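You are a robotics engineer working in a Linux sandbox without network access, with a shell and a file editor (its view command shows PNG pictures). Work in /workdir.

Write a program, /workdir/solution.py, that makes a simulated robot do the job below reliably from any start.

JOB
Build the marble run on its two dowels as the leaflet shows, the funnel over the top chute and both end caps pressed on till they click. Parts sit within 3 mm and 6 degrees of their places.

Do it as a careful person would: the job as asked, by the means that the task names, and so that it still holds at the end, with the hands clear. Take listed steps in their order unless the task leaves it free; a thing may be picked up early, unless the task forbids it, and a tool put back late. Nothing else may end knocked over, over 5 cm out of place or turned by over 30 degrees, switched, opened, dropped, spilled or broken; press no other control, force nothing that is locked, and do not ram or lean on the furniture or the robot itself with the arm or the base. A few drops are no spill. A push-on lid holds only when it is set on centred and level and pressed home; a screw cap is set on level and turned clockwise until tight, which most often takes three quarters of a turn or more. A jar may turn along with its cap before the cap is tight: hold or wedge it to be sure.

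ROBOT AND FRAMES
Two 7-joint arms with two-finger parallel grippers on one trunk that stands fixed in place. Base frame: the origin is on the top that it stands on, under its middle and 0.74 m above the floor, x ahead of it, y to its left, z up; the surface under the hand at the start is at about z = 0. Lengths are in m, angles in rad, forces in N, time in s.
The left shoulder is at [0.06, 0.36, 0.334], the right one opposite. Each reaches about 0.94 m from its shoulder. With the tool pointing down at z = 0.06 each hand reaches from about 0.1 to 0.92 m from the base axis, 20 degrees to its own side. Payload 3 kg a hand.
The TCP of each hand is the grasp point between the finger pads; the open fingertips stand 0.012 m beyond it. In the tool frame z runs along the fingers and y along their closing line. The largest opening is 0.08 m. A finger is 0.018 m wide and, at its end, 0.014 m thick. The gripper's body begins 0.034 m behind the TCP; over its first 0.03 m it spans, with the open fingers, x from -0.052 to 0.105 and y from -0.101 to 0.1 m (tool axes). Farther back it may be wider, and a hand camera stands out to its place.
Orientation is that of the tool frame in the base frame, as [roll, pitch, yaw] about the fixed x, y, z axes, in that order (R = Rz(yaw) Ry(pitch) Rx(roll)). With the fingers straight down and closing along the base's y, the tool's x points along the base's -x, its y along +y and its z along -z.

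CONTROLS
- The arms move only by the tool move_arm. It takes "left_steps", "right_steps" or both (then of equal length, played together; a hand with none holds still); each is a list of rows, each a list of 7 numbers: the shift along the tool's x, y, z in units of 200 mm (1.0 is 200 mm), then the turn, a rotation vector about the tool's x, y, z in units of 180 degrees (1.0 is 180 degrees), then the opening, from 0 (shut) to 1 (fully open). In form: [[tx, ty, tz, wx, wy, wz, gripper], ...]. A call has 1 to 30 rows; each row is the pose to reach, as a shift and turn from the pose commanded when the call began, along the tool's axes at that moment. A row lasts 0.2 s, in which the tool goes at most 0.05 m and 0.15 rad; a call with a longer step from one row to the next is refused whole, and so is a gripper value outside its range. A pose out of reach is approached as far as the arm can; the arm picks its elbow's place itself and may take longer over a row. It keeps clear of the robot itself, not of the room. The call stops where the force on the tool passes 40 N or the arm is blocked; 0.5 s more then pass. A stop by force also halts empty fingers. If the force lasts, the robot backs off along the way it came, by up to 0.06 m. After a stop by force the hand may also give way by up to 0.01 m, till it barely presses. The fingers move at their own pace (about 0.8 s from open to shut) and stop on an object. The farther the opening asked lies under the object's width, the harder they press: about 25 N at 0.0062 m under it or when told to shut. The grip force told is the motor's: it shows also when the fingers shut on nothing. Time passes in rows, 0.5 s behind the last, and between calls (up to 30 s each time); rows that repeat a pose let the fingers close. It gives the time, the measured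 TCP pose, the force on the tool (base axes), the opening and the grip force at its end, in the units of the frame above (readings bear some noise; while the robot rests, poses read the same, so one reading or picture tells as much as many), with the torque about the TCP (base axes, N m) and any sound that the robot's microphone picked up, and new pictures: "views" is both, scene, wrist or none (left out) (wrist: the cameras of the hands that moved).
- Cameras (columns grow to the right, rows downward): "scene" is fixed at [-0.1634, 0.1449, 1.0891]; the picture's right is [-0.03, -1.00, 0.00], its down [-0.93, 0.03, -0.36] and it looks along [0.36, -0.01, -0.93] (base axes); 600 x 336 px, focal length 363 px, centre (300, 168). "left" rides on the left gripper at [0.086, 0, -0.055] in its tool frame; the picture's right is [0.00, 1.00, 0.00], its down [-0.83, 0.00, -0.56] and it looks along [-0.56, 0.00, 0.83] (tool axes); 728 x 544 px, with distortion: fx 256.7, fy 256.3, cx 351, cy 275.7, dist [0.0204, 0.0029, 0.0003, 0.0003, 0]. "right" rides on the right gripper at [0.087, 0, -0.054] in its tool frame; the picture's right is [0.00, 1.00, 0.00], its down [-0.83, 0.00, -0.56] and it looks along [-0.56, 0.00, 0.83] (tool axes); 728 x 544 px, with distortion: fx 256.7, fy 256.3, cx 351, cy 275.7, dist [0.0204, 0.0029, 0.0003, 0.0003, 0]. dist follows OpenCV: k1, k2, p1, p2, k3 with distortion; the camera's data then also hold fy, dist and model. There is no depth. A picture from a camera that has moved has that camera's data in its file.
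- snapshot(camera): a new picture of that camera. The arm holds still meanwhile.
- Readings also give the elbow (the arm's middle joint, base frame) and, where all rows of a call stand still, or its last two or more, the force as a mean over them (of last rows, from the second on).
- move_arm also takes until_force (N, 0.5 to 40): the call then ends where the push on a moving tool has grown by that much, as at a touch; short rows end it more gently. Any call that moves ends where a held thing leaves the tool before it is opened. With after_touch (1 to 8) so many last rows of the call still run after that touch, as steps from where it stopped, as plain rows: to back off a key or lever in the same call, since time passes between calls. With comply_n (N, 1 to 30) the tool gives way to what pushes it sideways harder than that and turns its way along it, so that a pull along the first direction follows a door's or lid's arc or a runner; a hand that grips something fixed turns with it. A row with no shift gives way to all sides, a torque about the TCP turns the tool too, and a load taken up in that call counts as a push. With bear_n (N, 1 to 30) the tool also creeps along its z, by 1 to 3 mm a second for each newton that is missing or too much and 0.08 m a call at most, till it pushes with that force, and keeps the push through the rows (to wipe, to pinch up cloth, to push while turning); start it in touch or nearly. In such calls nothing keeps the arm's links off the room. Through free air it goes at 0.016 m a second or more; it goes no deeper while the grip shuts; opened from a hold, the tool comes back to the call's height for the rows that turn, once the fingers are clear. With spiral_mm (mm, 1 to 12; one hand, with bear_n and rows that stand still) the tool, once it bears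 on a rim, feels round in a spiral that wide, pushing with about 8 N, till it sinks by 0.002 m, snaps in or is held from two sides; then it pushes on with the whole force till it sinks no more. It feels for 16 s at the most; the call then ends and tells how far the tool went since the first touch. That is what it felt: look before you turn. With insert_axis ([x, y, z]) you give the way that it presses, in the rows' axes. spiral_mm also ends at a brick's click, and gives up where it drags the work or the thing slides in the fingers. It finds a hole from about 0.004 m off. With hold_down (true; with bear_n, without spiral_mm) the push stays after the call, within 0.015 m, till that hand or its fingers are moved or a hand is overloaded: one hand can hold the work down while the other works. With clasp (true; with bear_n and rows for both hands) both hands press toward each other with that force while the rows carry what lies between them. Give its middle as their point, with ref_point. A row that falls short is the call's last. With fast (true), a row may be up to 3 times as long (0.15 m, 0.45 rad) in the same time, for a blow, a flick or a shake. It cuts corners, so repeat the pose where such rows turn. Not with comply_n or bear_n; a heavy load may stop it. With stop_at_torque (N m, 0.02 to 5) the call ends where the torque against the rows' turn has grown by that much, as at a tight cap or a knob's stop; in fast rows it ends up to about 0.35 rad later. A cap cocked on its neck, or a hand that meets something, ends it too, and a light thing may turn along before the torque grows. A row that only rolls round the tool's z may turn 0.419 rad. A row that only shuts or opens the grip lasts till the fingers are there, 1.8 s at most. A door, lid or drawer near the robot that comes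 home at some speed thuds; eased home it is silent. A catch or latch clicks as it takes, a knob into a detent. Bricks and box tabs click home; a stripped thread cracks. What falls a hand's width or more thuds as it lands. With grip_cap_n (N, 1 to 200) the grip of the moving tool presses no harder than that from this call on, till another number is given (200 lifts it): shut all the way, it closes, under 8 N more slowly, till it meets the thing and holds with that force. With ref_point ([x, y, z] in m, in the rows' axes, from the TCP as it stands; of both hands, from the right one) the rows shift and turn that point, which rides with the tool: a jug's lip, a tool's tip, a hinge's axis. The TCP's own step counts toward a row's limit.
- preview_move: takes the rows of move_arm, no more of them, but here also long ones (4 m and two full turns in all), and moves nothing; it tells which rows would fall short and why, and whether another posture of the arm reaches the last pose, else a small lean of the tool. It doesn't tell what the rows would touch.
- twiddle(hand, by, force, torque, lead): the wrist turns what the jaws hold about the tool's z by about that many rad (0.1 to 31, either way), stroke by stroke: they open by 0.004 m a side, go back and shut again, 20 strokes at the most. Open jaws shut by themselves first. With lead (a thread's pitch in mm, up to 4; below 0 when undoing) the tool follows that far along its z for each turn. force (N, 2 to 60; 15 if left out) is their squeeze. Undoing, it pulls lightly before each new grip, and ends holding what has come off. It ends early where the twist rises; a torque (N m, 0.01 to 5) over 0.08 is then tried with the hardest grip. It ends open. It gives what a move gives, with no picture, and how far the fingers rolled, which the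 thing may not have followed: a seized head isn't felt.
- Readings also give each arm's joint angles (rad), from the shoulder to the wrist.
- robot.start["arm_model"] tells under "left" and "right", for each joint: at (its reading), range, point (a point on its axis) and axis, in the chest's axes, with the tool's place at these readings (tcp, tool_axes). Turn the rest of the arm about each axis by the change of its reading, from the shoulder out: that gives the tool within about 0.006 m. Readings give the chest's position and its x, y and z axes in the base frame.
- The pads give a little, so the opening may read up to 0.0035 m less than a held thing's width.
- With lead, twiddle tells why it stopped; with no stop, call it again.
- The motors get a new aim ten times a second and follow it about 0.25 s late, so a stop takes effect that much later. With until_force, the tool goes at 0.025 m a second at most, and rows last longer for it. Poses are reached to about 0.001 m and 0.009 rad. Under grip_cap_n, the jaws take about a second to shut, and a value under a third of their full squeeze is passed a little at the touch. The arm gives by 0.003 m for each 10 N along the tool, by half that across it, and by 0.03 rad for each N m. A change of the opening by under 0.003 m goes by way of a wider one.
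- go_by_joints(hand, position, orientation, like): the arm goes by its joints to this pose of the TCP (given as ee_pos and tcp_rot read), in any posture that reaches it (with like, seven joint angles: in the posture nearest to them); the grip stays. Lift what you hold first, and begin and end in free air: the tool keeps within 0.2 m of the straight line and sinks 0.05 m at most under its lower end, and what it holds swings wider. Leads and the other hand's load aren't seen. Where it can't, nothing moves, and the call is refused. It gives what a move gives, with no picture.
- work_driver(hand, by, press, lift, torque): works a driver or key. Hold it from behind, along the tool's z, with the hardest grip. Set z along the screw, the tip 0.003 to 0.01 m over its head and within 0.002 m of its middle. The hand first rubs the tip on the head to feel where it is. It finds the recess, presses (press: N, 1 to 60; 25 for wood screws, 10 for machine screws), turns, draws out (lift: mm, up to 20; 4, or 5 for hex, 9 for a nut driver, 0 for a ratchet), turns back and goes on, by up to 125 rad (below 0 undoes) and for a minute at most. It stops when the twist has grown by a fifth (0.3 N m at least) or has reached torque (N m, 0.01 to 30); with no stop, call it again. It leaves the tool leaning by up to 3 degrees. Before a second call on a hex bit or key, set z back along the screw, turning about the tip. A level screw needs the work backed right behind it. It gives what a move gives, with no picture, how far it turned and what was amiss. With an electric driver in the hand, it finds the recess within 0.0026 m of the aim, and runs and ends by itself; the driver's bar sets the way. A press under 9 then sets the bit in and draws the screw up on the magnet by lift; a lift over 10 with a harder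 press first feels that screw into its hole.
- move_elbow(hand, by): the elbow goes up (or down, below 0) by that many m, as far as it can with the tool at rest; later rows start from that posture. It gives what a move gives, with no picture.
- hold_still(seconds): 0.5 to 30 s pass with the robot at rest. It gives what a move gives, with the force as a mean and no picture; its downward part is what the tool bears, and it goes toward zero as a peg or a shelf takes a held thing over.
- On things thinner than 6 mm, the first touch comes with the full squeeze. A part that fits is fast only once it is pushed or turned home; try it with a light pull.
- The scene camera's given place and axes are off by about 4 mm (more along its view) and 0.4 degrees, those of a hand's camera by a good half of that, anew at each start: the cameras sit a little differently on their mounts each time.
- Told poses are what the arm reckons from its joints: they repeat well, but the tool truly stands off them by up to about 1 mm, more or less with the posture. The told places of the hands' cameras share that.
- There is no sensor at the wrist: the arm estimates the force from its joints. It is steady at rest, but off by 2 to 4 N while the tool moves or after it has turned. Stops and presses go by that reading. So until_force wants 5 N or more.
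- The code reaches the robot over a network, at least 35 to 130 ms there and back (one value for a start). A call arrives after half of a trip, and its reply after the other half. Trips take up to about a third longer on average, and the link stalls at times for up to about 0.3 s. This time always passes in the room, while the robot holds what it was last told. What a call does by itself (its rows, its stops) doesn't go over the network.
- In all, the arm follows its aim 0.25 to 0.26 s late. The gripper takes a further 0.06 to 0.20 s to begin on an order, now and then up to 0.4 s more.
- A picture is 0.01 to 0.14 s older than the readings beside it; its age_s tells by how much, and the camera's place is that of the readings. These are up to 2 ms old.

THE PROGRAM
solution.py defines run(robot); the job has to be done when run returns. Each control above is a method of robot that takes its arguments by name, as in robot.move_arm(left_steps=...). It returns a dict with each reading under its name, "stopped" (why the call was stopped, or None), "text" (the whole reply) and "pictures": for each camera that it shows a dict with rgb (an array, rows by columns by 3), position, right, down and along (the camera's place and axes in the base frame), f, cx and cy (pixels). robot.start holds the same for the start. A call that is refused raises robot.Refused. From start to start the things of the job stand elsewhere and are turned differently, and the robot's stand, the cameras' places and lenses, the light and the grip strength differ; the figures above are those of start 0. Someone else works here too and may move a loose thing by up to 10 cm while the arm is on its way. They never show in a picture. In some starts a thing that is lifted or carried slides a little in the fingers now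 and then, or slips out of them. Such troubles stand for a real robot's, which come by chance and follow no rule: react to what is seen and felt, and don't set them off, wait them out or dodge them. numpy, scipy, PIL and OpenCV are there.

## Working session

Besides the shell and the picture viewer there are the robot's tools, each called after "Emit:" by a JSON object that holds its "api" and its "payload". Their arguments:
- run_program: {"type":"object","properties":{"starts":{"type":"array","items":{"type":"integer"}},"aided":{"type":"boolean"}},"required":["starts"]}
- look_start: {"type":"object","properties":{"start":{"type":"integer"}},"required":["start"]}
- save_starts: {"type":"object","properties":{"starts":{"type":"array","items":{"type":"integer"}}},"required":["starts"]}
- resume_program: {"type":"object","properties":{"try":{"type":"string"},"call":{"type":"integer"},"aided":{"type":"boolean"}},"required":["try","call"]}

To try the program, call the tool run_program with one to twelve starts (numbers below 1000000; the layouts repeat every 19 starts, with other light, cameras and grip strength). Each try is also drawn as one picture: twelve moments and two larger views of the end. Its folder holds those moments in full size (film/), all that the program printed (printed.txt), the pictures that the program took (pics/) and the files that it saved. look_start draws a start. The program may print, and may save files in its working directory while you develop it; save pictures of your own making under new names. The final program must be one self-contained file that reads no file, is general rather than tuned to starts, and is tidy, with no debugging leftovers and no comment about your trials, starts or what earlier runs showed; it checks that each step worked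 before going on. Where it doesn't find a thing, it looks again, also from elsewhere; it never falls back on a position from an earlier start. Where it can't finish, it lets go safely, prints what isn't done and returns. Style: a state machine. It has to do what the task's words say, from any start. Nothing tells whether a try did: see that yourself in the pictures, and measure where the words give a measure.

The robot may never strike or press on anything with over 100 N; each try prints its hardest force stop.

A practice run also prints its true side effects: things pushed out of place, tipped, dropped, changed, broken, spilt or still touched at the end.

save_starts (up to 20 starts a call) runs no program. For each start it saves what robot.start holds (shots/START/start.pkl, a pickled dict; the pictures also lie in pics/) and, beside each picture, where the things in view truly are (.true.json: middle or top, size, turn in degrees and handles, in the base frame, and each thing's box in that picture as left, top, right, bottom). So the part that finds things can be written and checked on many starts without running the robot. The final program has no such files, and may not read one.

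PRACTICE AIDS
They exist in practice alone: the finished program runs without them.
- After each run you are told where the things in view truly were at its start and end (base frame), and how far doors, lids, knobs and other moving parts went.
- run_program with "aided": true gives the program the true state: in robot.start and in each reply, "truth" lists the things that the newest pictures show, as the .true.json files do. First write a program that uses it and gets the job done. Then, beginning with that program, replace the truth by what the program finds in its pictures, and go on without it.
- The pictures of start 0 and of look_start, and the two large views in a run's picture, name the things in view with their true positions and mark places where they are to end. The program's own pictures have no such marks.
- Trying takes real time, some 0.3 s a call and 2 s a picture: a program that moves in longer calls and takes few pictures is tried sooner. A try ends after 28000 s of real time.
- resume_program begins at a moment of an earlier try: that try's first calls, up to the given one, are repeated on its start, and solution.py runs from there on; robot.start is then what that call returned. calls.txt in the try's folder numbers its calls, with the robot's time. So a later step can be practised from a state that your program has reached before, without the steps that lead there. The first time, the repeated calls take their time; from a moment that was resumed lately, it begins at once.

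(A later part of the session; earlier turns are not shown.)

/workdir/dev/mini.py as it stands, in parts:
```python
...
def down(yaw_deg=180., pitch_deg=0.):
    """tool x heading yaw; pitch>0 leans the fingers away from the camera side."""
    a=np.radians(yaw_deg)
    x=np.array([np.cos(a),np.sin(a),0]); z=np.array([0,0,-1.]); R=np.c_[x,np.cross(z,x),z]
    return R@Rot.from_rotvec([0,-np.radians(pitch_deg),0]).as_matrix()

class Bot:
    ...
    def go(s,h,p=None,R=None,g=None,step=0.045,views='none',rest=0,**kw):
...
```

Emit:
{"api": "run_program", "payload": {"starts": [0], "aided": true}}

```text
start 0: the program ran to its end; ended at 87 s after 35 calls; force stops 1, the hardest at 40 N; side effects: none; picture: runs/005_start0/film.png
truly, at the start (base frame, m): catch cup middle [0.094, -0.013, 0.009], turned 116.0 degrees; short spacer middle [0.266, -0.015, 0.012], turned -46.0 degrees; medium spacer middle [0.196, 0.07, 0.024], turned 163.0 degrees; marble chute middle [0.412, 0.471, 0.013], turned -12.0 degrees; short spacer middle [0.502, -0.029, 0.012], turned 147.0 degrees; long spacer middle [0.598, -0.151, 0.036], turned -106.0 degrees; marble chute middle [0.369, 0.334, 0.034], turned -173.0 degrees; short spacer middle [0.224, 0.147, 0.012], turned 57.0 degrees; long spacer middle [0.587, -0.21, 0.036], turned -59.0 degrees; marble chute middle [0.375, 0.287, 0.034], turned -173.0 degrees; marble funnel middle [0.246, -0.156, 0.018], turned -53.0 degrees; red end cap middle [0.477, 0.12, 0.007], turned 174.0 degrees; red end cap middle [0.467, 0.05, 0.007], turned 144.0 degrees; marble run leaflet middle [0.629, 0.095, 0.133], turned -90.0 degrees; chute rest middle [0.369, 0.334, 0.022], turned -83.0 degrees; marble run base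 middle [0.365, 0.095, 0.123], turned -90.0 degrees
truly, at the end (base frame, m): catch cup middle [0.094, -0.013, 0.009], turned 116.0 degrees; short spacer middle [0.266, -0.015, 0.012], turned -46.0 degrees; medium spacer middle [0.196, 0.07, 0.024], turned 163.0 degrees; marble chute middle [0.412, 0.471, 0.013], turned -12.0 degrees; short spacer middle [0.502, -0.029, 0.012], turned 147.0 degrees; long spacer middle [0.598, -0.151, 0.036], turned -106.0 degrees; marble chute middle [0.369, 0.334, 0.034], turned -173.0 degrees; short spacer middle [0.224, 0.147, 0.012], turned 57.0 degrees; long spacer middle [0.587, -0.21, 0.036], turned -59.0 degrees; marble chute middle [0.375, 0.287, 0.034], turned -173.0 degrees; marble funnel middle [0.246, -0.156, 0.018], turned -53.0 degrees; red end cap middle [0.477, 0.12, 0.007], turned 174.0 degrees; red end cap middle [0.467, 0.05, 0.007], turned 144.0 degrees; spacer rack middle [0.365, -0.135, 0.015], turned -90.0 degrees; long rail middle [0.365, -0.259, 0.027], turned 0.0 degrees; long rail middle [0.365, -0.293, 0.027], turned 0.0 degrees
-0.1  0.5] [ 0.5 -5.3  0.2] F [1.0, -1.7, -1.8] w 0.08 None 0.0 45.0 ['stops so far: 1, the hardest at 40 N']
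go right [0.42 0.09 0.3 ] err [-0.6 -0.2  0.4] [-3.6  0.  -5.6] F [0.2, 1.2, -0.7] w 0.08 None 0.1 46.3 ['stops so far: 1, the hardest at 40 N']
go right [0.24 0.05 0.3 ] err [-0.8  0.2 -0.4] [ 2.  -3.6 -0.2] F [1.4, 0.9, 4.1] w 0.08 None 0.1 49.3 ['stops so far: 1, the hardest at 40 N']
go right [0.21 0.07 0.08] err [ 0.1 -0.1 -0.7] [ 1.  -1.6 -3.2] F [2.6, 0.5, 4.4] w 0.08 None 0.1 51.8 ['stops so far: 1, the hardest at 40 N']
go right [ 0.25  -0.015  0.075] err [ 0.   0.3 -0.3] [ 0.5 -2.5 -2.1] F [0.9, 0.5, 1.4] w 0.08 None 0.0 54.4 ['stops so far: 1, the hardest at 40 N']
go right [ 0.25  -0.015  0.075] err [0.1 0.  0. ] [ 1.6 -1.5 -1.3] F [-0.8, 0.5, -1.5] w 0.08 None 0.2 57.4 ['stops so far: 1, the hardest at 40 N']
go right [ 0.14  -0.013  0.09 ] err [-0.3  0.2 -1. ] [-2.9 -1.  -3.8] F [3.4, 1.4, 5.4] w 0.08 None 0.1 62.0 ['stops so far: 1, the hardest at 40 N']
go right [ 0.11  -0.013  0.05 ] err [-0.4  0.4 -0.4] [ 0.8 -2.4  2.1] F [2.5, 1.3, 6.5] w 0.08 None 0.1 64.6 ['stops so far: 1, the hardest at 40 N']
go right [ 0.2 -0.1  0.1] err [ 0.   0.2 -0.6] [ 0.1 -4.1 -1.8] F [2.4, 1.9, 4.7] w 0.08 None 0.0 66.5 ['stops so far: 1, the hardest at 40 N']
go right [ 0.25  -0.156  0.075] err [-0.7  0.  -0.3] [-3.4 -2.1 -4. ] F [3.3, 1.8, 4.3] w 0.08 None 0.0 68.7 ['stops so far: 1, the hardest at 40 N']
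go right [ 0.25  -0.156  0.075] err [-0.5 -0.3 -0.6] [-3.2 -1.   0.3] F [1.9, 1.2, 3.4] w 0.08 None 0.0 71.5 ['stops so far: 1, the hardest at 40 N']
go right [ 0.25  -0.156  0.075] err [-0.4 -0.3 -0.3] [-4.1 -0.6 -0.2] F [0.4, 1.1, 1.6] w 0.08 None 0.2 74.2 ['stops so far: 1, the hardest at 40 N']
go right [ 0.25  -0.156  0.075] err [-0.4  0.2 -0.3] [ 3.2 -2.6 -0.1] F [-0.4, 0.2, -1.1] w 0.08 None 0.1 77.0 ['stops so far: 1, the hardest at 40 N']
go right [ 0.25  -0.156  0.075] err [-0.5  0.3 -0.3] [-3.  -4.3  0.4] F [-1.5, -0.2, -3.9] w 0.08 None 0.0 79.8 ['stops so far: 1, the hardest at 40 N']
go right [ 0.33  -0.156  0.09 ] err [-0.1  0.3 -0.2] [-3.4 -0.1 -4.4] F [-1.0, -0.2, -2.0] w 0.08 None 0.0 83.0 ['stops so far: 1, the hardest at 40 N']
go right [ 0.33  -0.156  0.12 ] err [-0.2  0.3  0.1] [ 3.6 -3.   0.6] F [1.0, -0.1, -0.4] w 0.0283 None 0.1 85.2 ['stops so far: 1, the hardest at 40 N']
go right [ 0.33  -0.156  0.12 ] err [-0.2  0.3  0.1] [ 3.6 -3.   0.6] F [0.9, -0.5, -0.7] w 0.0 None 18.3 87.3 ['stops so far: 1, the hardest at 40 N']
```

```bash
cd /workdir; cat runs/005*/printed.txt | sed 's/  */ /g' | cut -c1-260 | head -28
```

```text
go right [0.4 0. 0.33] err [-0.4 -0.4 -0.4] [-0.6 -2. 0.4] F [0.1, 0.7, 0.0] w 0.08 None 0.2 1.1 []
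go right [ 0.365 -0.014 0.235] err [-0.3 -0.3 0.1] [-0.6 -0. 0.4] F [0.1, -0.1, -0.6] w 0.08 None 0.1 3.3 []
go right [ 0.365 -0.014 0.235] err [ 0.3 0.1 -0.3] [-4.3 -0.6 5.6] F [-1.4, -1.0, -4.3] w 0.08 None 0.1 6.5 []
go right [ 0.365 -0.014 0.235] err [ 0. -0.2 0.6] [1.8 3.1 0.4] F [1.8, 0.0, 2.7] w 0.08 None 0.0 11.1 []
go right [ 0.365 -0.014 0.235] err [-0.2 0.1 0.4] [-1.3 -2.2 -3.3] F [3.1, 0.5, 4.4] w 0.08 None 0.1 14.0 []
go right [0.365 0. 0.3 ] err [ 0.4 -0.5 0.1] [-1.3 -2.2 -3.3] F [3.0, 0.9, 3.5] w 0.08 None 0.0 15.0 []
go right [0.365 0.204 0.285] err [0.2 0.3 0.1] [-1.3 -2.2 -3.3] F [1.9, 1.2, 4.7] w 0.08 None 0.1 17.6 []
go right [0.365 0.204 0.285] err [ 0.1 0.4 -0.3] [-0.8 -1.4 -1.6] F [2.0, 0.4, 2.4] w 0.08 None 0.0 20.6 []
go right [0.365 0.204 0.285] err [-0.2 -0.2 0.1] [-0.6 -2. 0.4] F [1.3, 0.4, -1.1] w 0.08 None 0.0 23.7 []
go right [0.365 0.204 0.285] err [-0.1 0.2 0.4] [-0.5 -2.5 0.1] F [-1.4, -1.1, -4.8] w 0.08 None 0.0 26.7 []
go right [0.4 0.3 0.29] err [ 0.3 -0.4 0.1] [ 1.4 -1.3 0.9] F [0.4, -0.5, -1.2] w 0.08 None 0.1 29.9 []
go right [0.38 0.34 0.29] err [ 19.1 -20.9 -0.7] [ -0.9 180.5 -96.5] F [18.0, -14.8, -3.2] w 0.08 None 0.0 31.7 ['right hand out of reach, approached as far as the arm can: row 3 (row 3: the arm would meet the other arm; short by 0.006 m and 0.052 rad)']
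go right [0.38 0.335 0.11 ] err [-21.7 -16. 3.2] [ -8.1 164. -42.2] F [0.6, -0.1, -0.6] w 0.08 None 0.2 34.3 []
go right [0.3 0.33 0.075] err [-26.4 -13. 17. ] [ -8.1 164. -42.2] F [0.1, -0.1, 0.3] w 0.08 None 0.0 36.2 []
go right [0.44 0.33 0.1 ] err [-24.6 -19.3 -6.9] [ -8.1 164. -42.2] F [0.5, -1.1, -0.1] w 0.08 None 0.1 38.6 []
go right [0.38 0.34 0.12] err [-19.5 -16.8 2.7] [ -8.7 162. -44.1] F [-0.4, -1.6, -1.4] w 0.08 None 0.1 39.6 []
go right [0.38 0.34 0.3 ] err [ -7.3 -16.7 -101.4] [-11.3 165.7 -41.9] F [0.4, -0.6, -3.2] w 0.08 stopped in row 4 (right hand): the force on the tool passed its limit at 40 N (the readings are from after the stop) (hand on the other arm); the commanded pose i
go right [0.44 0.09 0.3 ] err [-0.9 0. 0. ] [3.6 0. 0.6] F [-0.2, 0.0, -1.6] w 0.08 None 0.2 42.6 ['stops so far: 1, the hardest at 40 N']
go right [0.42 0.09 0.24] err [-0.4 -0.1 0.5] [ 0.5 -5.3 0.2] F [1.0, -1.7, -1.8] w 0.08 None 0.0 45.0 ['stops so far: 1, the hardest at 40 N']
go right [0.42 0.09 0.3 ] err [-0.6 -0.2 0.4] [-3.6 0. -5.6] F [0.2, 1.2, -0.7] w 0.08 None 0.1 46.3 ['stops so far: 1, the hardest at 40 N']
go right [0.24 0.05 0.3 ] err [-0.8 0.2 -0.4] [ 2. -3.6 -0.2] F [1.4, 0.9, 4.1] w 0.08 None 0.1 49.3 ['stops so far: 1, the hardest at 40 N']
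go right [0.21 0.07 0.08] err [ 0.1 -0.1 -0.7] [ 1. -1.6 -3.2] F [2.6, 0.5, 4.4] w 0.08 None 0.1 51.8 ['stops so far: 1, the hardest at 40 N']
go right [ 0.25 -0.015 0.075] err [ 0. 0.3 -0.3] [ 0.5 -2.5 -2.1] F [0.9, 0.5, 1.4] w 0.08 None 0.0 54.4 ['stops so far: 1, the hardest at 40 N']
go right [ 0.25 -0.015 0.075] err [0.1 0. 0. ] [ 1.6 -1.5 -1.3] F [-0.8, 0.5, -1.5] w 0.08 None 0.2 57.4 ['stops so far: 1, the hardest at 40 N']
go right [ 0.14 -0.013 0.09 ] err [-0.3 0.2 -1. ] [-2.9 -1. -3.8] F [3.4, 1.4, 5.4] w 0.08 None 0.1 62.0 ['stops so far: 1, the hardest at 40 N']
go right [ 0.11 -0.013 0.05 ] err [-0.4 0.4 -0.4] [ 0.8 -2.4 2.1] F [2.5, 1.3, 6.5] w 0.08 None 0.1 64.6 ['stops so far: 1, the hardest at 40 N']
go right [ 0.2 -0.1 0.1] err [ 0. 0.2 -0.6] [ 0.1 -4.1 -1.8] F [2.4, 1.9, 4.7] w 0.08 None 0.0 66.5 ['stops so far: 1, the hardest at 40 N']
go right [ 0.25 -0.156 0.075] err [-0.7 0. -0.3] [-3.4 -2.1 -4. ] F [3.3, 1.8, 4.3] w 0.08 None 0.0 68.7 ['stops so far: 1, the hardest at 40 N']
```

```bash
cd /workdir; grep -h "stopped in row" runs/005*/printed.txt | cut -c100-700; cat > dev/vw.py <<'EOF'
import numpy as np, cv2, pickle
from scipy.spatial.transform import Rotation as Rot
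from scipy.optimize import least_squares
np.set_printoptions(precision=2,suppress=True,linewidth=200)
class V:
    def __init__(s,c,fix=np.zeros(6)):
        s.c=c; s.rgb=c['rgb']; R=np.c_[c['right'],c['down'],c['along']]; u,_,vt=np.linalg.svd(R); s.R0=u@vt; s.p0=np.array(c['position'])
        s.K=np.array([[c['f'],0,c['cx']],[0,c.get('fy',c['f']),c['cy']],[0,0,1]]); s.D=np.array(c.get('dist',np.zeros(5)),float); s.set(fix)
    def set(s,fix):
        s.p=s.p0+s.R0@fix[:3]; s.R=s.R0@Rot.from_rotvec(fix[3:6]).as_matrix()
    def proj(s,P):
        q=(np.atleast_2d(P)-s.p)@s.R
        return cv2.projectPoints(q,np.zeros(3),np.zeros(3),s.K,s.D)[0][:,0]
    def norm(s,uv):
        n=cv2.undistortPointsIter(np.asarray(uv,float).reshape(-1,1,2),s.K,s.D,None,None,(3,30,1e-9))[:,0]
        n=np.c_[n,np.ones(len(n))]; return n/np.linalg.norm(n,axis=1)[:,None]
    def ray(s,uv): return s.norm(uv)@s.R.T
def tri(obs):
    A=np.zeros((3,3));b=np.zeros(3)
    for v,uv in obs:
        d=v.ray(uv)[0];M=np.eye(3)-np.outer(d,d);A+=M;b+=M@v.p
    return np.linalg.solve(A,b)
def crop(v,P,half,out=360,up=(0,0,1)):
    """virtual camera turned toward P"""
    z=P-v.p; dist=np.linalg.norm(z); z=z/dist; x=np.cross(z,up); x/=np.linalg.norm(x); y=np.cross(z,x)
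    g=(np.arange(out)+0.5)/out*2-1
    W=P+half*(g[None,:,None]*x+g[:,None,None]*y)
    uv=v.proj(W.reshape(-1,3)).reshape(out,out,2).astype(np.float32)
    im=cv2.remap(v.rgb[:,:,::-1].copy(),uv[...,0],uv[...,1],cv2.INTER_CUBIC)
    def pr(Q):
        q=np.atleast_2d(Q)-v.p; s=dist/(q@z)
        return np.c_[(q@x*s/half+1)/2*out-.5,(q@y*s/half+1)/2*out-.5]
    return im,pr
def ortho(v,o,ex,ey,w,h,res):
    W=o+res*((np.arange(w)-w/2+.5)[None,:,None]*np.array(ex)+(np.arange(h)-h/2+.5)[:,None,None]*np.array(ey))
    uv=v.proj(W.reshape(-1,3)).reshape(h,w,2).astype(np.float32)
    return cv2.remap(v.rgb[:,:,::-1].copy(),uv[...,0],uv[...,1],cv2.INTER_CUBIC)
def grid(ims,n):
    ims=list(ims)
    while len(ims)%n: ims.append(ims[0]*0)
    return np.vstack([np.hstack(ims[k:k+n]) for k in range(0,len(ims),n)])
def dots(im,uv,col=(0,255,0),r=1):
    for u,v in uv:
        if abs(u)<1e4 and abs(v)<1e4: cv2.circle(im,(int(round(u*16)),int(round(v*16))),int(r*12),col,-1,cv2.LINE_AA,4)
EOF
cat > dev/ba.py <<'EOF'
from vw import *
import time
out=pickle.load(open('../runs/005_start0/views.pkl','rb'))
vs=[V(r['pictures']['right']) for n,r in out if n!='g']
print([n for n,r in out])
sift=cv2.SIFT_create(1500,contrastThreshold=0.015)
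t=time.time()
mask=np.full((544,728),255,np.uint8); mask[470:]=0; mask[:6]=0
mask[325:,:270]=0; mask[325:,430:]=0
F=[]
for v in vs:
    k,d=sift.detectAndCompute(cv2.cvtColor(v.rgb,cv2.COLOR_RGB2GRAY),mask)
    F.append((v.norm(np.array([q.pt for q in k])-0.25),d))
print(time.time()-t,[len(f[0]) for f in F])
bf=cv2.BFMatcher(); M=[]
for i in range(len(vs)):
    for j in range(i):
        for m,n in bf.knnMatch(F[i][1],F[j][1],k=2):
            if m.distance<0.75*n.distance: M.append((i,j,*F[i][0][m.queryIdx],*F[j][0][m.trainIdx]))
M=np.array(M); I=M[:,0].astype(int);J=M[:,1].astype(int)
R0=np.array([v.R0 for v in vs]);P0=np.array([v.p0 for v in vs])
def res(x,sel=slice(None),full=False):
    R=R0@Rot.from_rotvec(x[3:6]).as_matrix();P=P0+R0@x[:3]
    if len(x)>6:
        e=x[6:].reshape(-1,6); P=P+e[:,:3]; R=Rot.from_rotvec(e[:,3:]).as_matrix()@R
    a=np.einsum('nij,nj->ni',R[I[sel]],M[sel,2:5]);b=np.einsum('nij,nj->ni',R[J[sel]],M[sel,5:8]);t=P[J[sel]]-P[I[sel]]
    ta=np.cross(t,a);tb=np.cross(t,b)
    return 256*np.sum(ta*b,1)/np.sqrt(np.sum(ta**2+tb**2,1))
sel=abs(res(np.zeros(6)))<6; print(len(M),sel.sum())
r=least_squares(res,np.zeros(6),args=(sel,),loss='cauchy',f_scale=0.5,x_scale=1e-3); print(r.x*1000,np.median(abs(r.fun)))
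sel=abs(res(r.x))<1.5; print(sel.sum())
sig=np.tile([3e-4]*3+[7e-4]*3,len(vs))
def f(x):
    e=res(x,sel)/0.25
    return np.r_[np.sign(e)*np.sqrt(np.log1p(e*e)),x[6:]/sig]
r2=least_squares(f,np.r_[r.x,sig*0],x_scale=1e-3); print(r2.x[:6]*1000,np.median(abs(res(r2.x,sel))),np.sqrt(np.diag(np.linalg.inv(r2.jac.T@r2.jac)))[:6]*1000); print(r2.x[6:].reshape(-1,6)*1000)
np.save('fix005.npy',r2.x)
EOF
cd dev; python3 ba.py
```

```text
 stopped in row 4 (right hand): the force on the tool passed its limit at 40 N (the readings are from after the stop) (hand on the other arm); the commanded pose is now the measured one 0.0 40.8 ['stops so far: 1, the hardest at 40 N', 'stopped in row 4 (right hand): the force on the tool passed its limit at 40 N (the readings are from after the stop) (hand on the other arm); the commanded pose is now the measured one']
['B', 'B', 'B', 'B', 'A', 'A', 'A', 'A', 'ch', 'ch', 'ch', 'ch', 'base', 'sp', 'sp', 'sp', 'cup', 'cup', 'fun', 'fun', 'fun', 'fun', 'fun', 'fun', 'g', 'g']
1.5292205810546875 [1000, 896, 782, 918, 867, 952, 972, 972, 722, 672, 366, 739, 847, 232, 280, 294, 128, 89, 481, 385, 514, 320, 348, 633]
6226 2634
[ 0.22  3.83  1.12  0.38  6.24 -5.55] 0.3115129644343816
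2153
[ 0.41  3.94  1.09  0.61  4.9  -4.87] 0.17203352220116902 [0.12 0.33 0.5  0.39 0.44 0.47]
[[ 0.03 -0.16 -0.06 -0.16 -0.28 -0.14]
 [-0.07  0.12 -0.04 -0.25  0.18 -0.01]
 [-0.03 -0.1  -0.4  -0.08  0.15  0.22]
 [-0.16 -0.09  0.08 -0.37  0.72 -0.14]
 [-0.23 -0.23  0.29 -0.25  0.48 -0.27]
 [-0.12 -0.02  0.2  -0.17  0.5   0.18]
 [-0.27 -0.03  0.09 -0.3   0.07  0.06]
 [ 0.13 -0.1   0.28 -0.48 -0.25  0.25]
 [-0.14  0.05  0.07 -0.84 -0.1   0.38]
 [ 0.08  0.13  0.18 -0.03 -0.46 -0.09]
 [ 0.   -0.08 -0.05  0.39  0.03  0.02]
 [ 0.15  0.1   0.16  0.1  -0.1   0.4 ]
 [-0.01 -0.23 -0.22 -0.15 -0.05 -0.06]
 [ 0.17  0.2  -0.34  0.14 -0.19  0.17]
 [ 0.2   0.15 -0.05  0.08  0.1  -0.31]
 [ 0.21  0.03 -0.16 -0.18  0.71 -0.  ]
 [ 0.08  0.03  0.12  0.   -0.09  0.11]
 [ 0.01  0.11 -0.    0.04 -0.06 -0.08]
 [ 0.08  0.11 -0.12  0.24 -0.21 -0.15]
 [-0.13 -0.04 -0.42 -0.53  0.37  0.49]
 [-0.14  0.13 -0.11  0.37 -0.06 -0.32]
 [-0.1  -0.11 -0.08 -0.18  0.15 -0.03]
 [ 0.05  0.18  0.2   0.01 -0.1   0.25]
 [ 0.2  -0.16  0.38 -0.16 -0.11 -0.55]]
```

```bash
cd /workdir/dev; cat > g0.py <<'EOF'
from vw import *
out=pickle.load(open('../runs/005_start0/views.pkl','rb'))
x=np.load('fix005.npy')
vs=[V(r['pictures']['right'],x[:6]) for n,r in out]
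for v,e in zip(vs,x[6:].reshape(-1,6)):
    v.p=v.p+e[:3]; v.R=Rot.from_rotvec(e[3:]).as_matrix()@v.R
EOF
cat > g1.py <<'EOF'
from g0 import *
ims=[]
for k in range(4): ims.append(crop(vs[k],np.array([.365,-.014,.19]),0.015)[0])
for k in range(4,8): ims.append(crop(vs[k],np.array([.365,.204,.245]),0.015)[0])
ims.append(crop(vs[13],np.array([.196,.07,.03]),0.03)[0])
ims.append(crop(vs[14],np.array([.266,-.015,.012]),0.02)[0])
ims.append(crop(vs[17],np.array([.094,-.013,.009]),0.025)[0])
ims.append(crop(vs[3],np.array([.365,.01,.02]),0.04)[0])
cv2.imwrite('/tmp/a.png',grid(ims,4))
ims=[crop(vs[k],np.array([.246,-.156,.018]),0.05,480)[0] for k in range(18,24)]
cv2.imwrite('/tmp/b.png',grid(ims,3))
EOF
python3 g1.py
```

```text
(no output)
```

View /tmp/a.png

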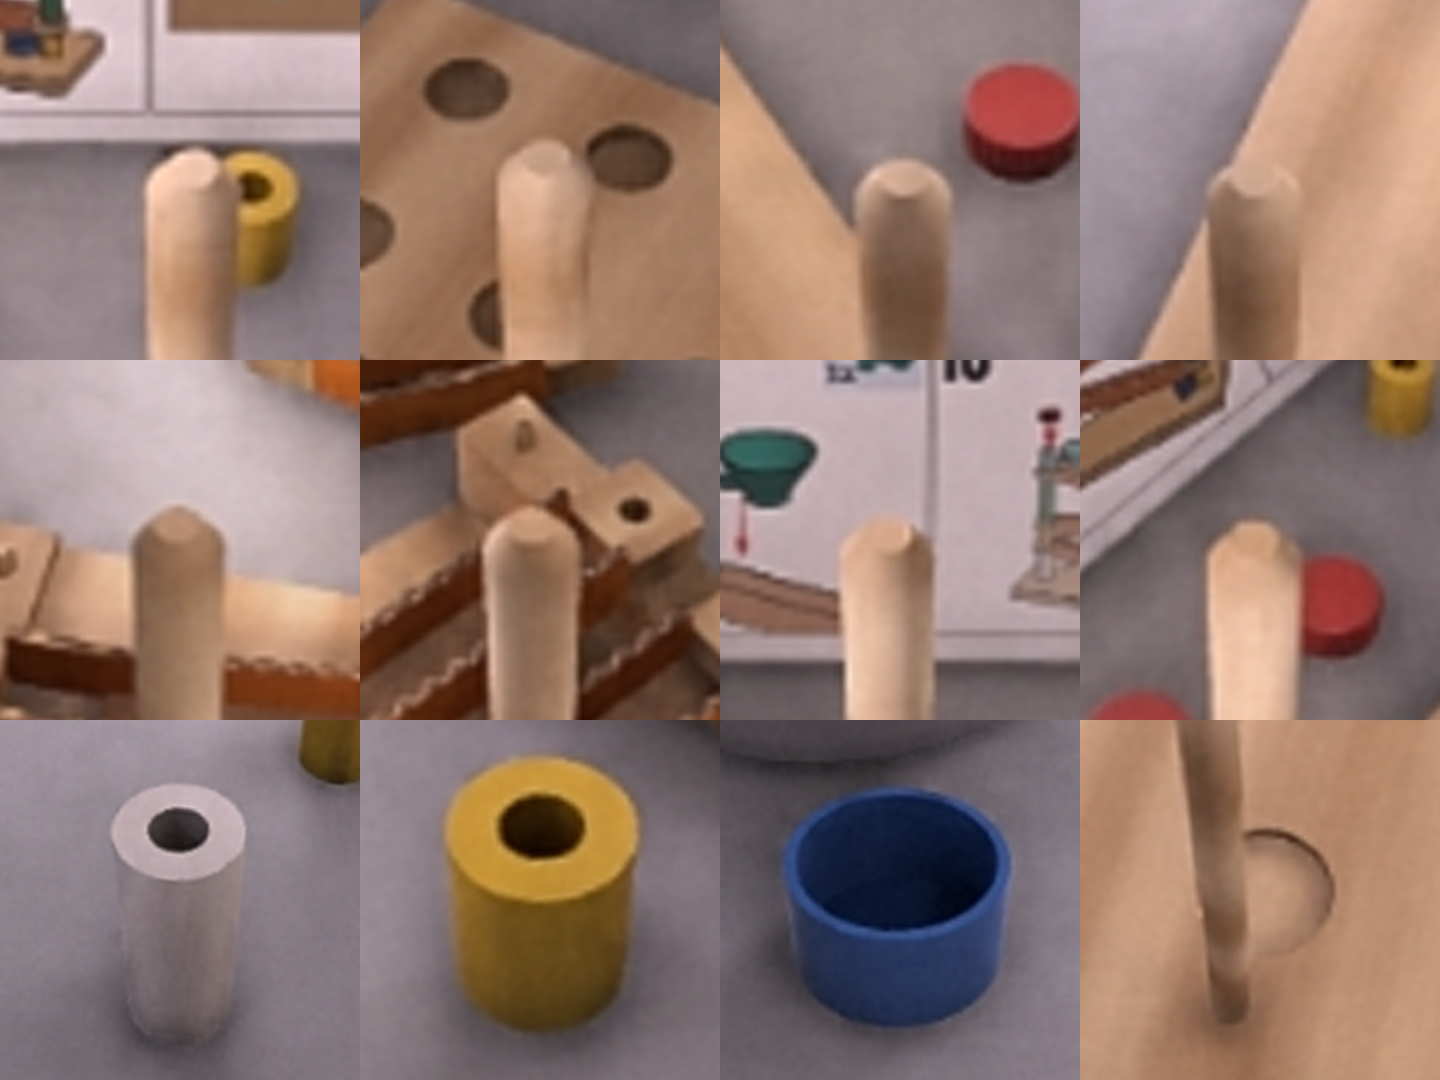

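View /tmp/b.png

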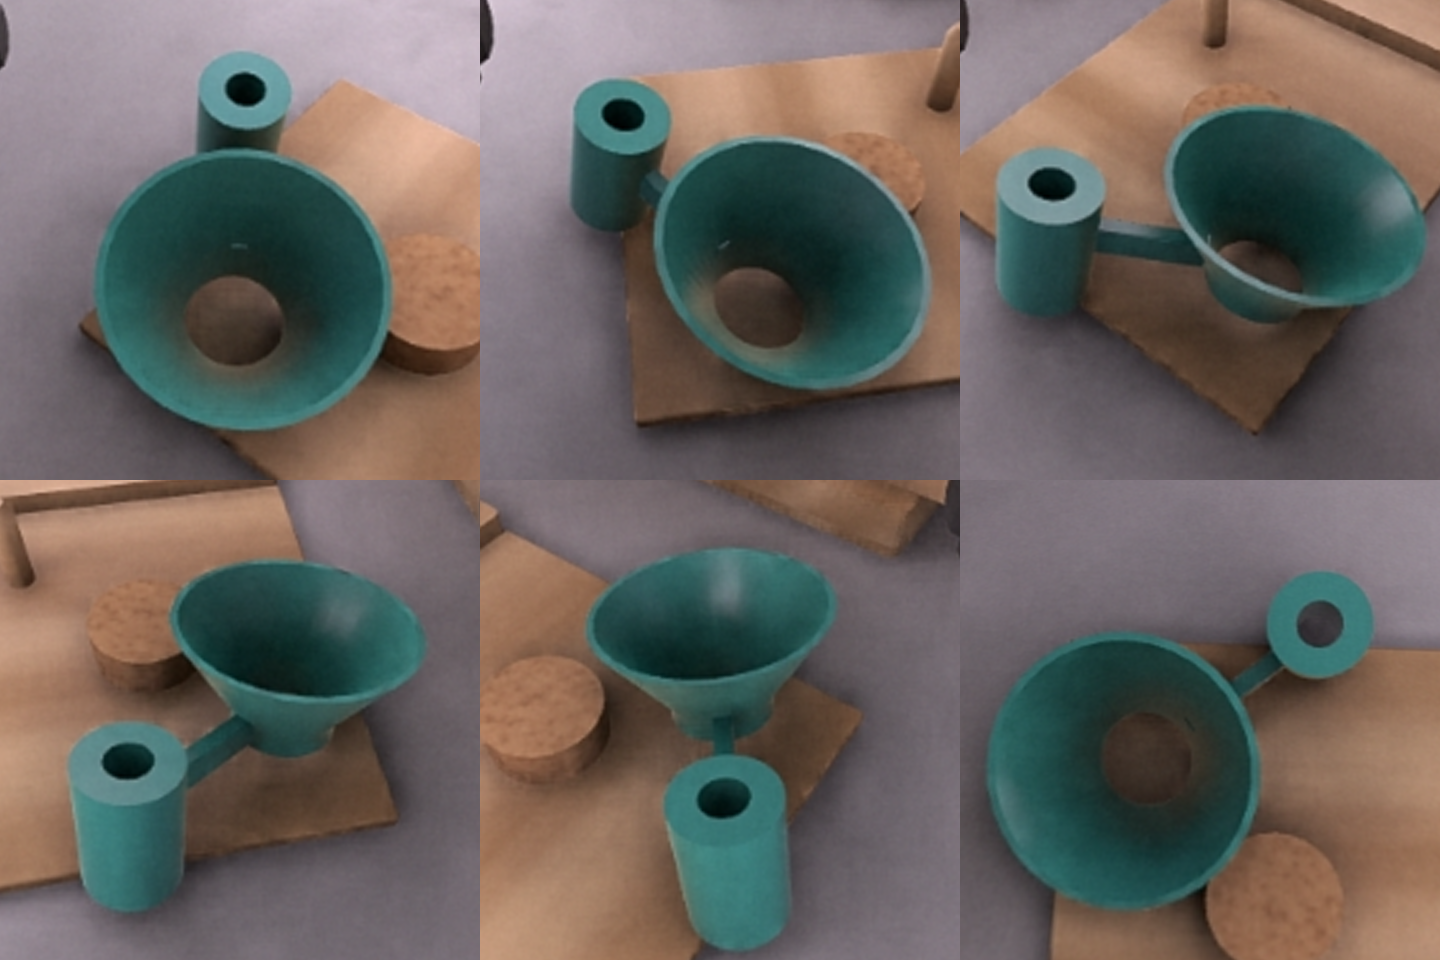

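```bash
cd /workdir/dev; cat > g2.py <<'EOF'
from g0 import *
a=np.radians(-173); ex=np.array([np.cos(a),np.sin(a),0]); ey=np.array([-ex[1],ex[0],0]); ez=np.array([0,0,1.])
c=np.array([0.369,0.334,0.034])
ims=[]
for k,s,z in [(9,-.1,.012),(11,-.1,.012),(10,.095,-.012),(9,.06,-.012)]:
    ims.append(crop(vs[k],c+s*ex+z*ez,0.035,480)[0])
c2=np.array([0.375,0.287,0.034])
ims.append(crop(vs[10],c2+.095*ex-.012*ez,0.035,480)[0])
ims.append(crop(vs[11],c2-.1*ex+.012*ez,0.035,480)[0])
cv2.imwrite('/tmp/a.png',grid(ims,3))
EOF
python3 g2.py
```

```text
(no output)
```

View /tmp/a.png

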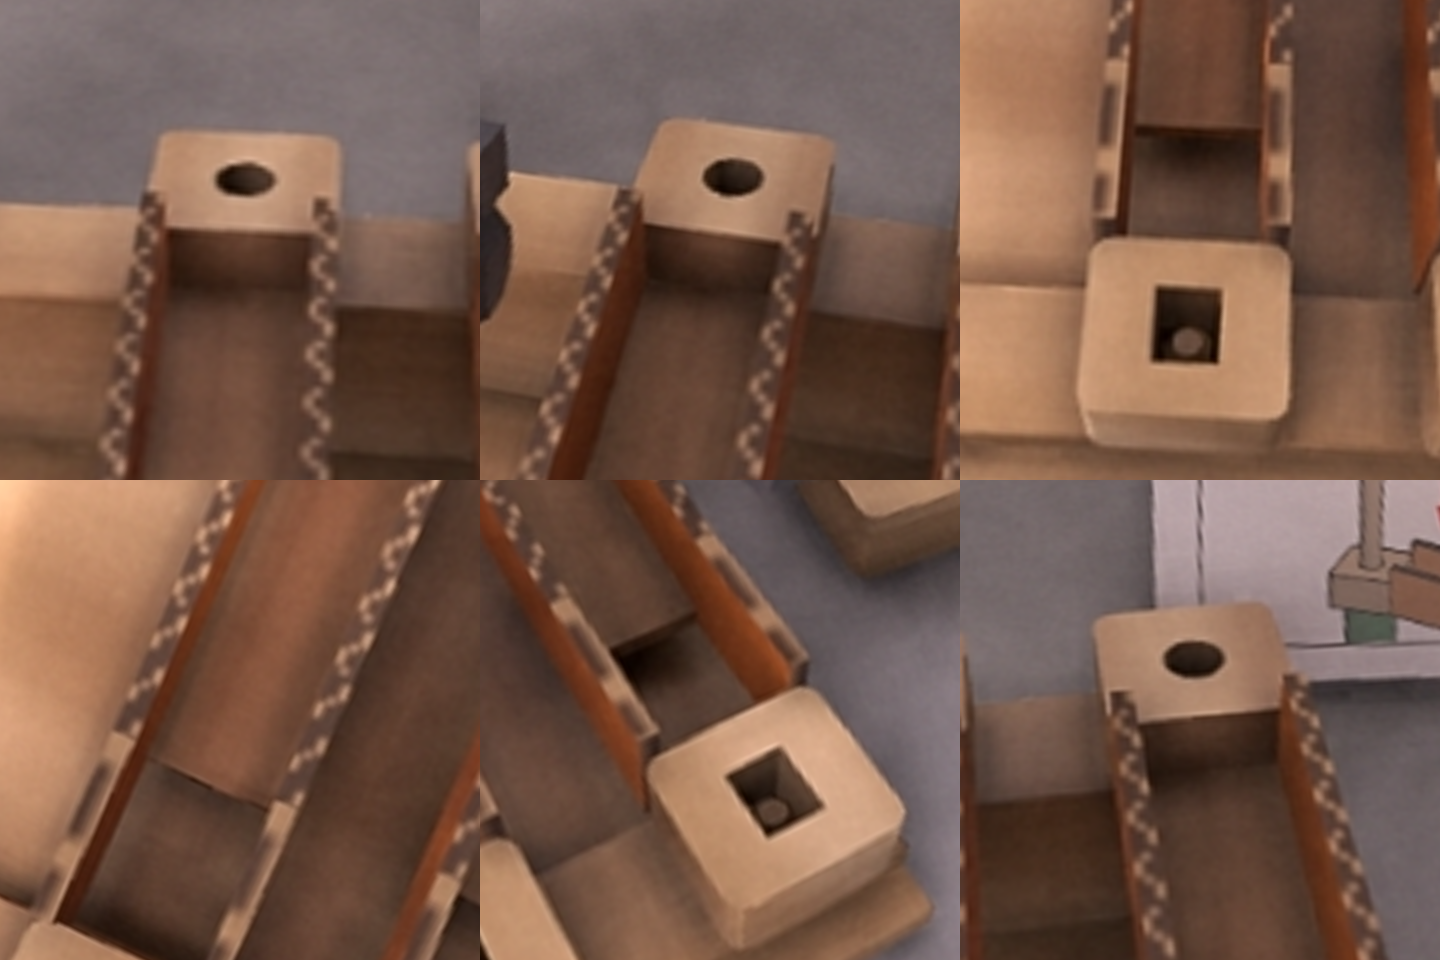

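```bash
cd /workdir/dev; cat >> vw.py <<'EOF'
def uncrop(v,P,half,out,uv,up=(0,0,1)):
    z=P-v.p; z=z/np.linalg.norm(z); x=np.cross(z,up); x/=np.linalg.norm(x); y=np.cross(z,x)
    g=(np.array(uv)%out+0.5)/out*2-1
    return v, v.proj(P+half*(g[0]*x+g[1]*y))[0]
EOF
cat > g3.py <<'EOF'
from g0 import *
a=np.radians(-173); ex=np.array([np.cos(a),np.sin(a),0]); ey=np.array([-ex[1],ex[0],0]); ez=np.array([0,0,1.]); R=np.c_[ex,ey,ez]
c=np.array([0.369,0.334,0.034])
C=[(vs[k],c+s*ex+z*ez,0.035,480) for k,s,z in [(9,-.1,.012),(11,-.1,.012),(10,.095,-.012),(9,.06,-.012)]]
def T(n,*o):
    P=tri([uncrop(*C[k],uv) for k,uv in o]); print(n,P*1000,(P-c)@R*1000); return P
T('hole',(0,(246,179)),(1,(733,177)))
T('wallL',(0,(152,192)),(1,(628,189)))
T('wallR',(0,(324,198)),(1,(802,211)))
T('floorL',(0,(172,286)),(1,(648,281)))
T('floorR',(0,(308,291)),(1,(770,297)))
T('kinkL',(2,(1112,62)),(3,(121,734)))
T('kinkR',(2,(1281,65)),(3,(283,804)))
T('flendL',(2,(1136,125)),(3,(149,757)))
T('flendR',(2,(1260,128)),(3,(270,806)))
C=[(vs[k],np.array([.365,-.014,.19]),0.015,360) for k in range(4)]+[(vs[k],np.array([.365,.204,.245]),0.015,360) for k in range(4,8)]
T('B',(0,(194,167)),(1,(546,158)),(2,(903,178)),(3,(1253,180)))
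T('A',(4,(179,525)),(5,(532,524)),(6,(886,537)),(7,(1253,540)))
C=[(vs[k],np.array([.246,-.156,.018]),0.05,480) for k in range(18,24)]
T('sleeve',(0,(245,89)),(1,(623,115)),(2,(1051,184)),(3,(128,761)),(4,(723,797)),(5,(1320,624)))
ims=[ortho(vs[10],c+.109*ex+np.array([0,0,z-.034]),ey,ex,400,400,0.0001) for z in (.026,)]+[ortho(vs[8],c+.109*ex+np.array([0,0,.026-.034]),ey,ex,400,400,0.0001),ortho(vs[11],c-.109*ex+np.array([0,0,.05-.034]),ey,ex,400,400,0.0001)]
b=np.array([.365,.095,.018])
ims2=[ortho(vs[k],b,[0,-1,0],[-1,0,0],600,280,0.0005) for k in (12,3,2,7)]
cv2.imwrite('/tmp/a.png',np.vstack([grid(ims,3),grid(ims2,2)]))
EOF
python3 g3.py
```

```text
hole [476.52 346.77  51.18] [-108.27    0.43   17.18]
wallL [462.37 357.57  56.97] [-95.55 -12.02  22.97]
wallR [466.93 333.85  55.71] [-97.18  12.08  21.71]
floorL [460.86 354.72  41.83] [-93.7   -9.37   7.83]
floorR [457.92 335.04  46.5 ] [-88.39   9.8   12.5 ]
kinkL [298.2  339.26  30.33] [ 69.63 -13.85  -3.67]
kinkR [301.03 314.6   31.09] [69.83 10.97 -2.91]
flendL [298.7  336.6   13.61] [ 69.46 -11.15 -20.39]
flendR [301.59 316.67  13.19] [ 69.02   8.99 -20.81]
B [364.92 -15.2  191.52] [ 46.61 346.1  157.52]
A [364.77 205.02 245.83] [ 19.92 127.5  211.83]
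sleeve [ 229.47 -133.5    34.44] [195.46 447.01   0.44]
```

View /tmp/a.png

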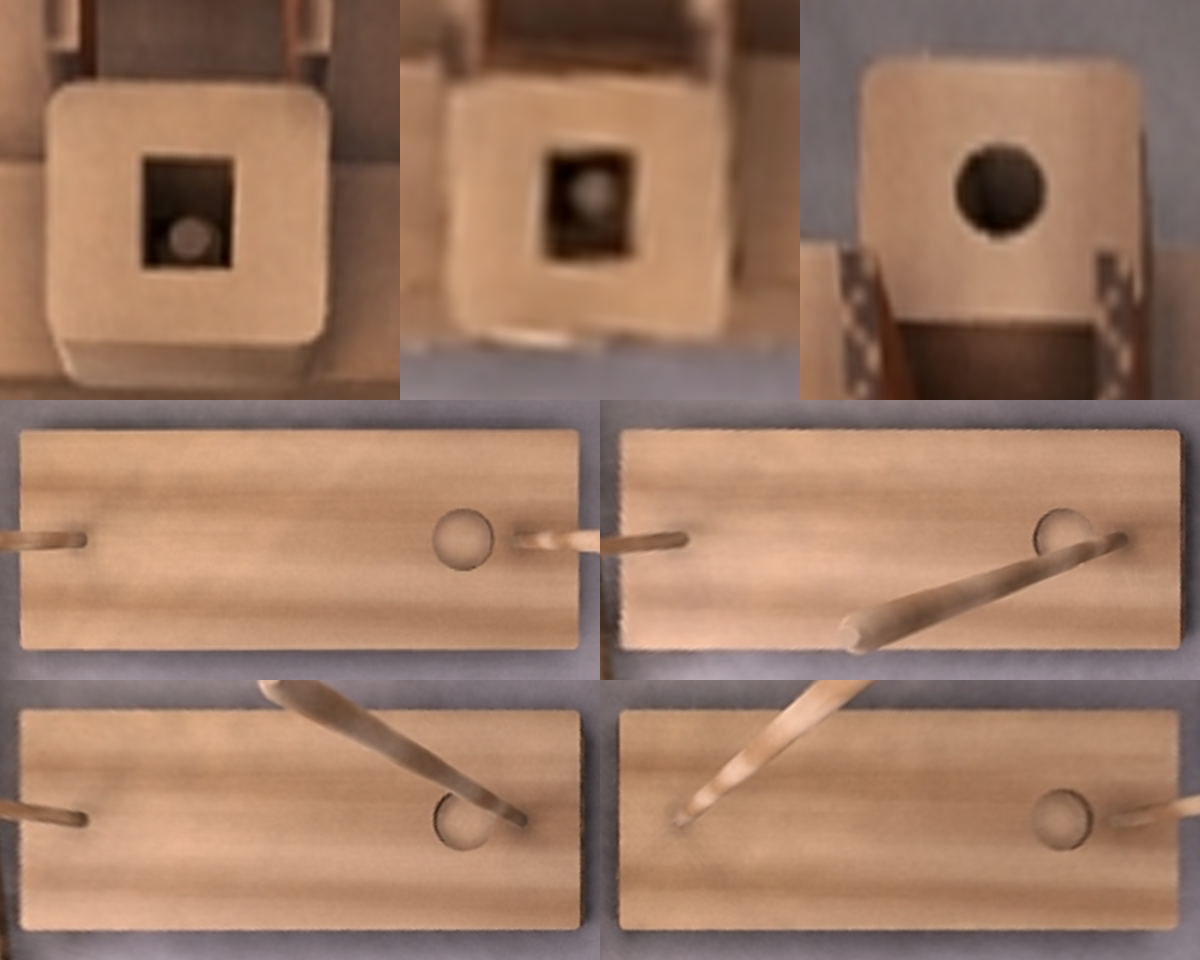

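```bash
cd /workdir && cat dev/mini.py > solution.py; cat >> solution.py <<'EOF'

def run(robot):
    b=Bot(robot); out=[]
    A=np.array([.365,.205,.246]); B=np.array([.365,-.015,.192]); Z=np.array([0,0,1.])
    def v(h,name,p=None,R=None,g=None):
        r=b.go(h,p,R,g=g,views='wrist',rest=4); out.append((name,h,r)); return r
    def tr(r,*names):
        print('   TRUTH',[(t['name'],t['centre'],t['yaw'],t['tilt']) for t in r['truth'] if any(n in t['name'] for n in names+('base',))])
    def pick(h,name,p,R,g=0.5):
        p=np.array(p)
        b.go(h,[p[0],p[1],0.33],R,g=g)
        v(h,name+'_pre',p+Z*0.06)
        b.go(h,p,step=0.02,rest=2)
        b.go(h,g=0,rest=2)
        v(h,name+'_held',p+Z*0.04)
        b.go(h,[p[0],p[1],0.35])
    def spacer(name,xy,L,yaw,D,yaw2=200):
        h='right'; gz=max(0.016,L-0.012)
        pick(h,name,[*xy,gz],down(yaw))
        b.go(h,[D[0],D[1],0.35],down(yaw2))
        v(h,name+'_over',D+Z*(gz+0.012))
        b.go(h,D+Z*(gz-0.01),until_force=8)
        b.go(h,D-Z*0.025,until_force=10)
        b.go(h,g=0.5,rest=2)
        tr(v(h,name+'_done',D+Z*0.05),name)
        b.go(h,[D[0],D[1],0.33])
    def chute(name,c,yaw,R2,zc):
        h='left'; a=np.radians(yaw); ex=np.array([np.cos(a),np.sin(a),0])
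        b.go('right',[0.35,-0.4,0.35],down(180))
        pick(h,name,np.array(c)-ex*0.02+Z*0.003,down(yaw),g=0.5)
        p=np.array([.365,.095-0.02,0])
        b.go(h,p+Z*0.35,R2)
        tr(v(h,name+'_over',p+Z*0.28),'chute')
        b.go(h,p+Z*0.225,until_force=8); v(h,name+'_inA')
        b.go(h,p+Z*(zc+0.004),until_force=8); tr(v(h,name+'_low'),'chute')
        b.go(h,g=0.6,rest=2)
        tr(v(h,name+'_done',p+Z*0.30),'chute')
        b.go(h,[0.3,0.4,0.35],down(180))
        b.go(h,[0.25,0.62,0.35],down(200))
    try:
        b.go('left',[0.25,0.62,0.35],down(200))
        h='right'
        b.go(h,[0.25,-0.05,0.33],down(260))
        pick(h,'cup',[.094,-.013,.016],down(340),g=0.6)
        b.go(h,[0.25,-0.0,0.35],down(260))
        p=np.array([.365,.013,0])
        b.go(h,p+Z*0.33+[0,0.06,0],down(180))
        v(h,'cup_over',p+Z*0.2+[0,0.06,0])
        b.go(h,p+Z*0.2)
        b.go(h,p+Z*0.12,until_force=6)
        tr(v(h,'cup_stop'),'cup')
        b.go(h,p+Z*0.3)
        b.go(h,p+Z*0.3+[0,0.04,0],down(90))
        b.go(h,p+Z*0.2)
        b.go(h,p+Z*0.05,until_force=6)
        tr(v(h,'cup_stop2'),'cup')
        b.go(h,p+Z*0.3)
        b.go(h,[0.2,-0.05,0.3],down(200))
        b.go(h,[0.2,-0.07,0.3],down(300))
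        b.go(h,[0.15,-0.07,0.017]); b.go(h,g=0.6,rest=2); b.go(h,[0.15,-0.07,0.33])
        spacer('medium',[.196,.07],.048,290,A)
        spacer('short',[.266,-.015],.024,200,B)
        chute('chute1',[0.375,0.287,0.034],7,down(90),0.042+0.022)
    finally:
        pickle.dump(out,open('views.pkl','wb'))
EOF
sed -i 's/^        chute(.chute1.*/        b.go("left",[0.35,0.4,0.35],down(100)); chute("chute1",[0.375,0.287,0.034],7,down(90),0.042+0.022)/' solution.py; echo '    print(" "*2500)' >> solution.py
```

```text
(no output)
```

Emit:
{"api": "run_program", "payload": {"starts": [0], "aided": true}}

```text
start 0: the program ran to its end; ended at 137 s after 69 calls; force stops 3, the hardest at 43 N; side effects: none; picture: runs/006_start0/film.png
truly, at the start (base frame, m): catch cup middle [0.094, -0.013, 0.009], turned 116.0 degrees; short spacer middle [0.266, -0.015, 0.012], turned -46.0 degrees; medium spacer middle [0.196, 0.07, 0.024], turned 163.0 degrees; marble chute middle [0.412, 0.471, 0.013], turned -12.0 degrees; short spacer middle [0.502, -0.029, 0.012], turned 147.0 degrees; long spacer middle [0.598, -0.151, 0.036], turned -106.0 degrees; marble chute middle [0.369, 0.334, 0.034], turned -173.0 degrees; short spacer middle [0.224, 0.147, 0.012], turned 57.0 degrees; long spacer middle [0.587, -0.21, 0.036], turned -59.0 degrees; marble chute middle [0.375, 0.287, 0.034], turned -173.0 degrees; marble funnel middle [0.246, -0.156, 0.018], turned -53.0 degrees; red end cap middle [0.477, 0.12, 0.007], turned 174.0 degrees; red end cap middle [0.467, 0.05, 0.007], turned 144.0 degrees; marble run leaflet middle [0.629, 0.095, 0.133], turned -90.0 degrees; chute rest middle [0.369, 0.334, 0.022], turned -83.0 degrees; marble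 run base middle [0.365, 0.095, 0.123], turned -90.0 degrees
truly, at the end (base frame, m): catch cup middle [0.149, -0.07, 0.009], turned 75.0 degrees; short spacer middle [0.403, 0.0, 0.027], turned -178.0 degrees; medium spacer middle [0.456, 0.25, 0.009], turned -62.0 degrees; marble chute middle [0.412, 0.471, 0.013], turned -12.0 degrees; short spacer middle [0.502, -0.029, 0.012], turned 147.0 degrees; long spacer middle [0.598, -0.151, 0.036], turned -106.0 degrees; marble chute middle [0.369, 0.334, 0.034], turned -173.0 degrees; short spacer middle [0.224, 0.147, 0.012], turned 57.0 degrees; long spacer middle [0.587, -0.21, 0.036], turned -59.0 degrees; marble chute middle [0.375, 0.288, 0.034], turned -173.0 degrees; marble funnel middle [0.246, -0.156, 0.018], turned -53.0 degrees; red end cap middle [0.477, 0.12, 0.007], turned 174.0 degrees; red end cap middle [0.467, 0.05, 0.007], turned 144.0 degrees; end rail middle [0.365, -0.361, 0.02], turned 0.0 degrees; long rail middle [0.365, -0.293, 0.027], turned 0.0 degrees; end rail middle [0.365, -0.327, 0.02], turned 0.0 degrees
```

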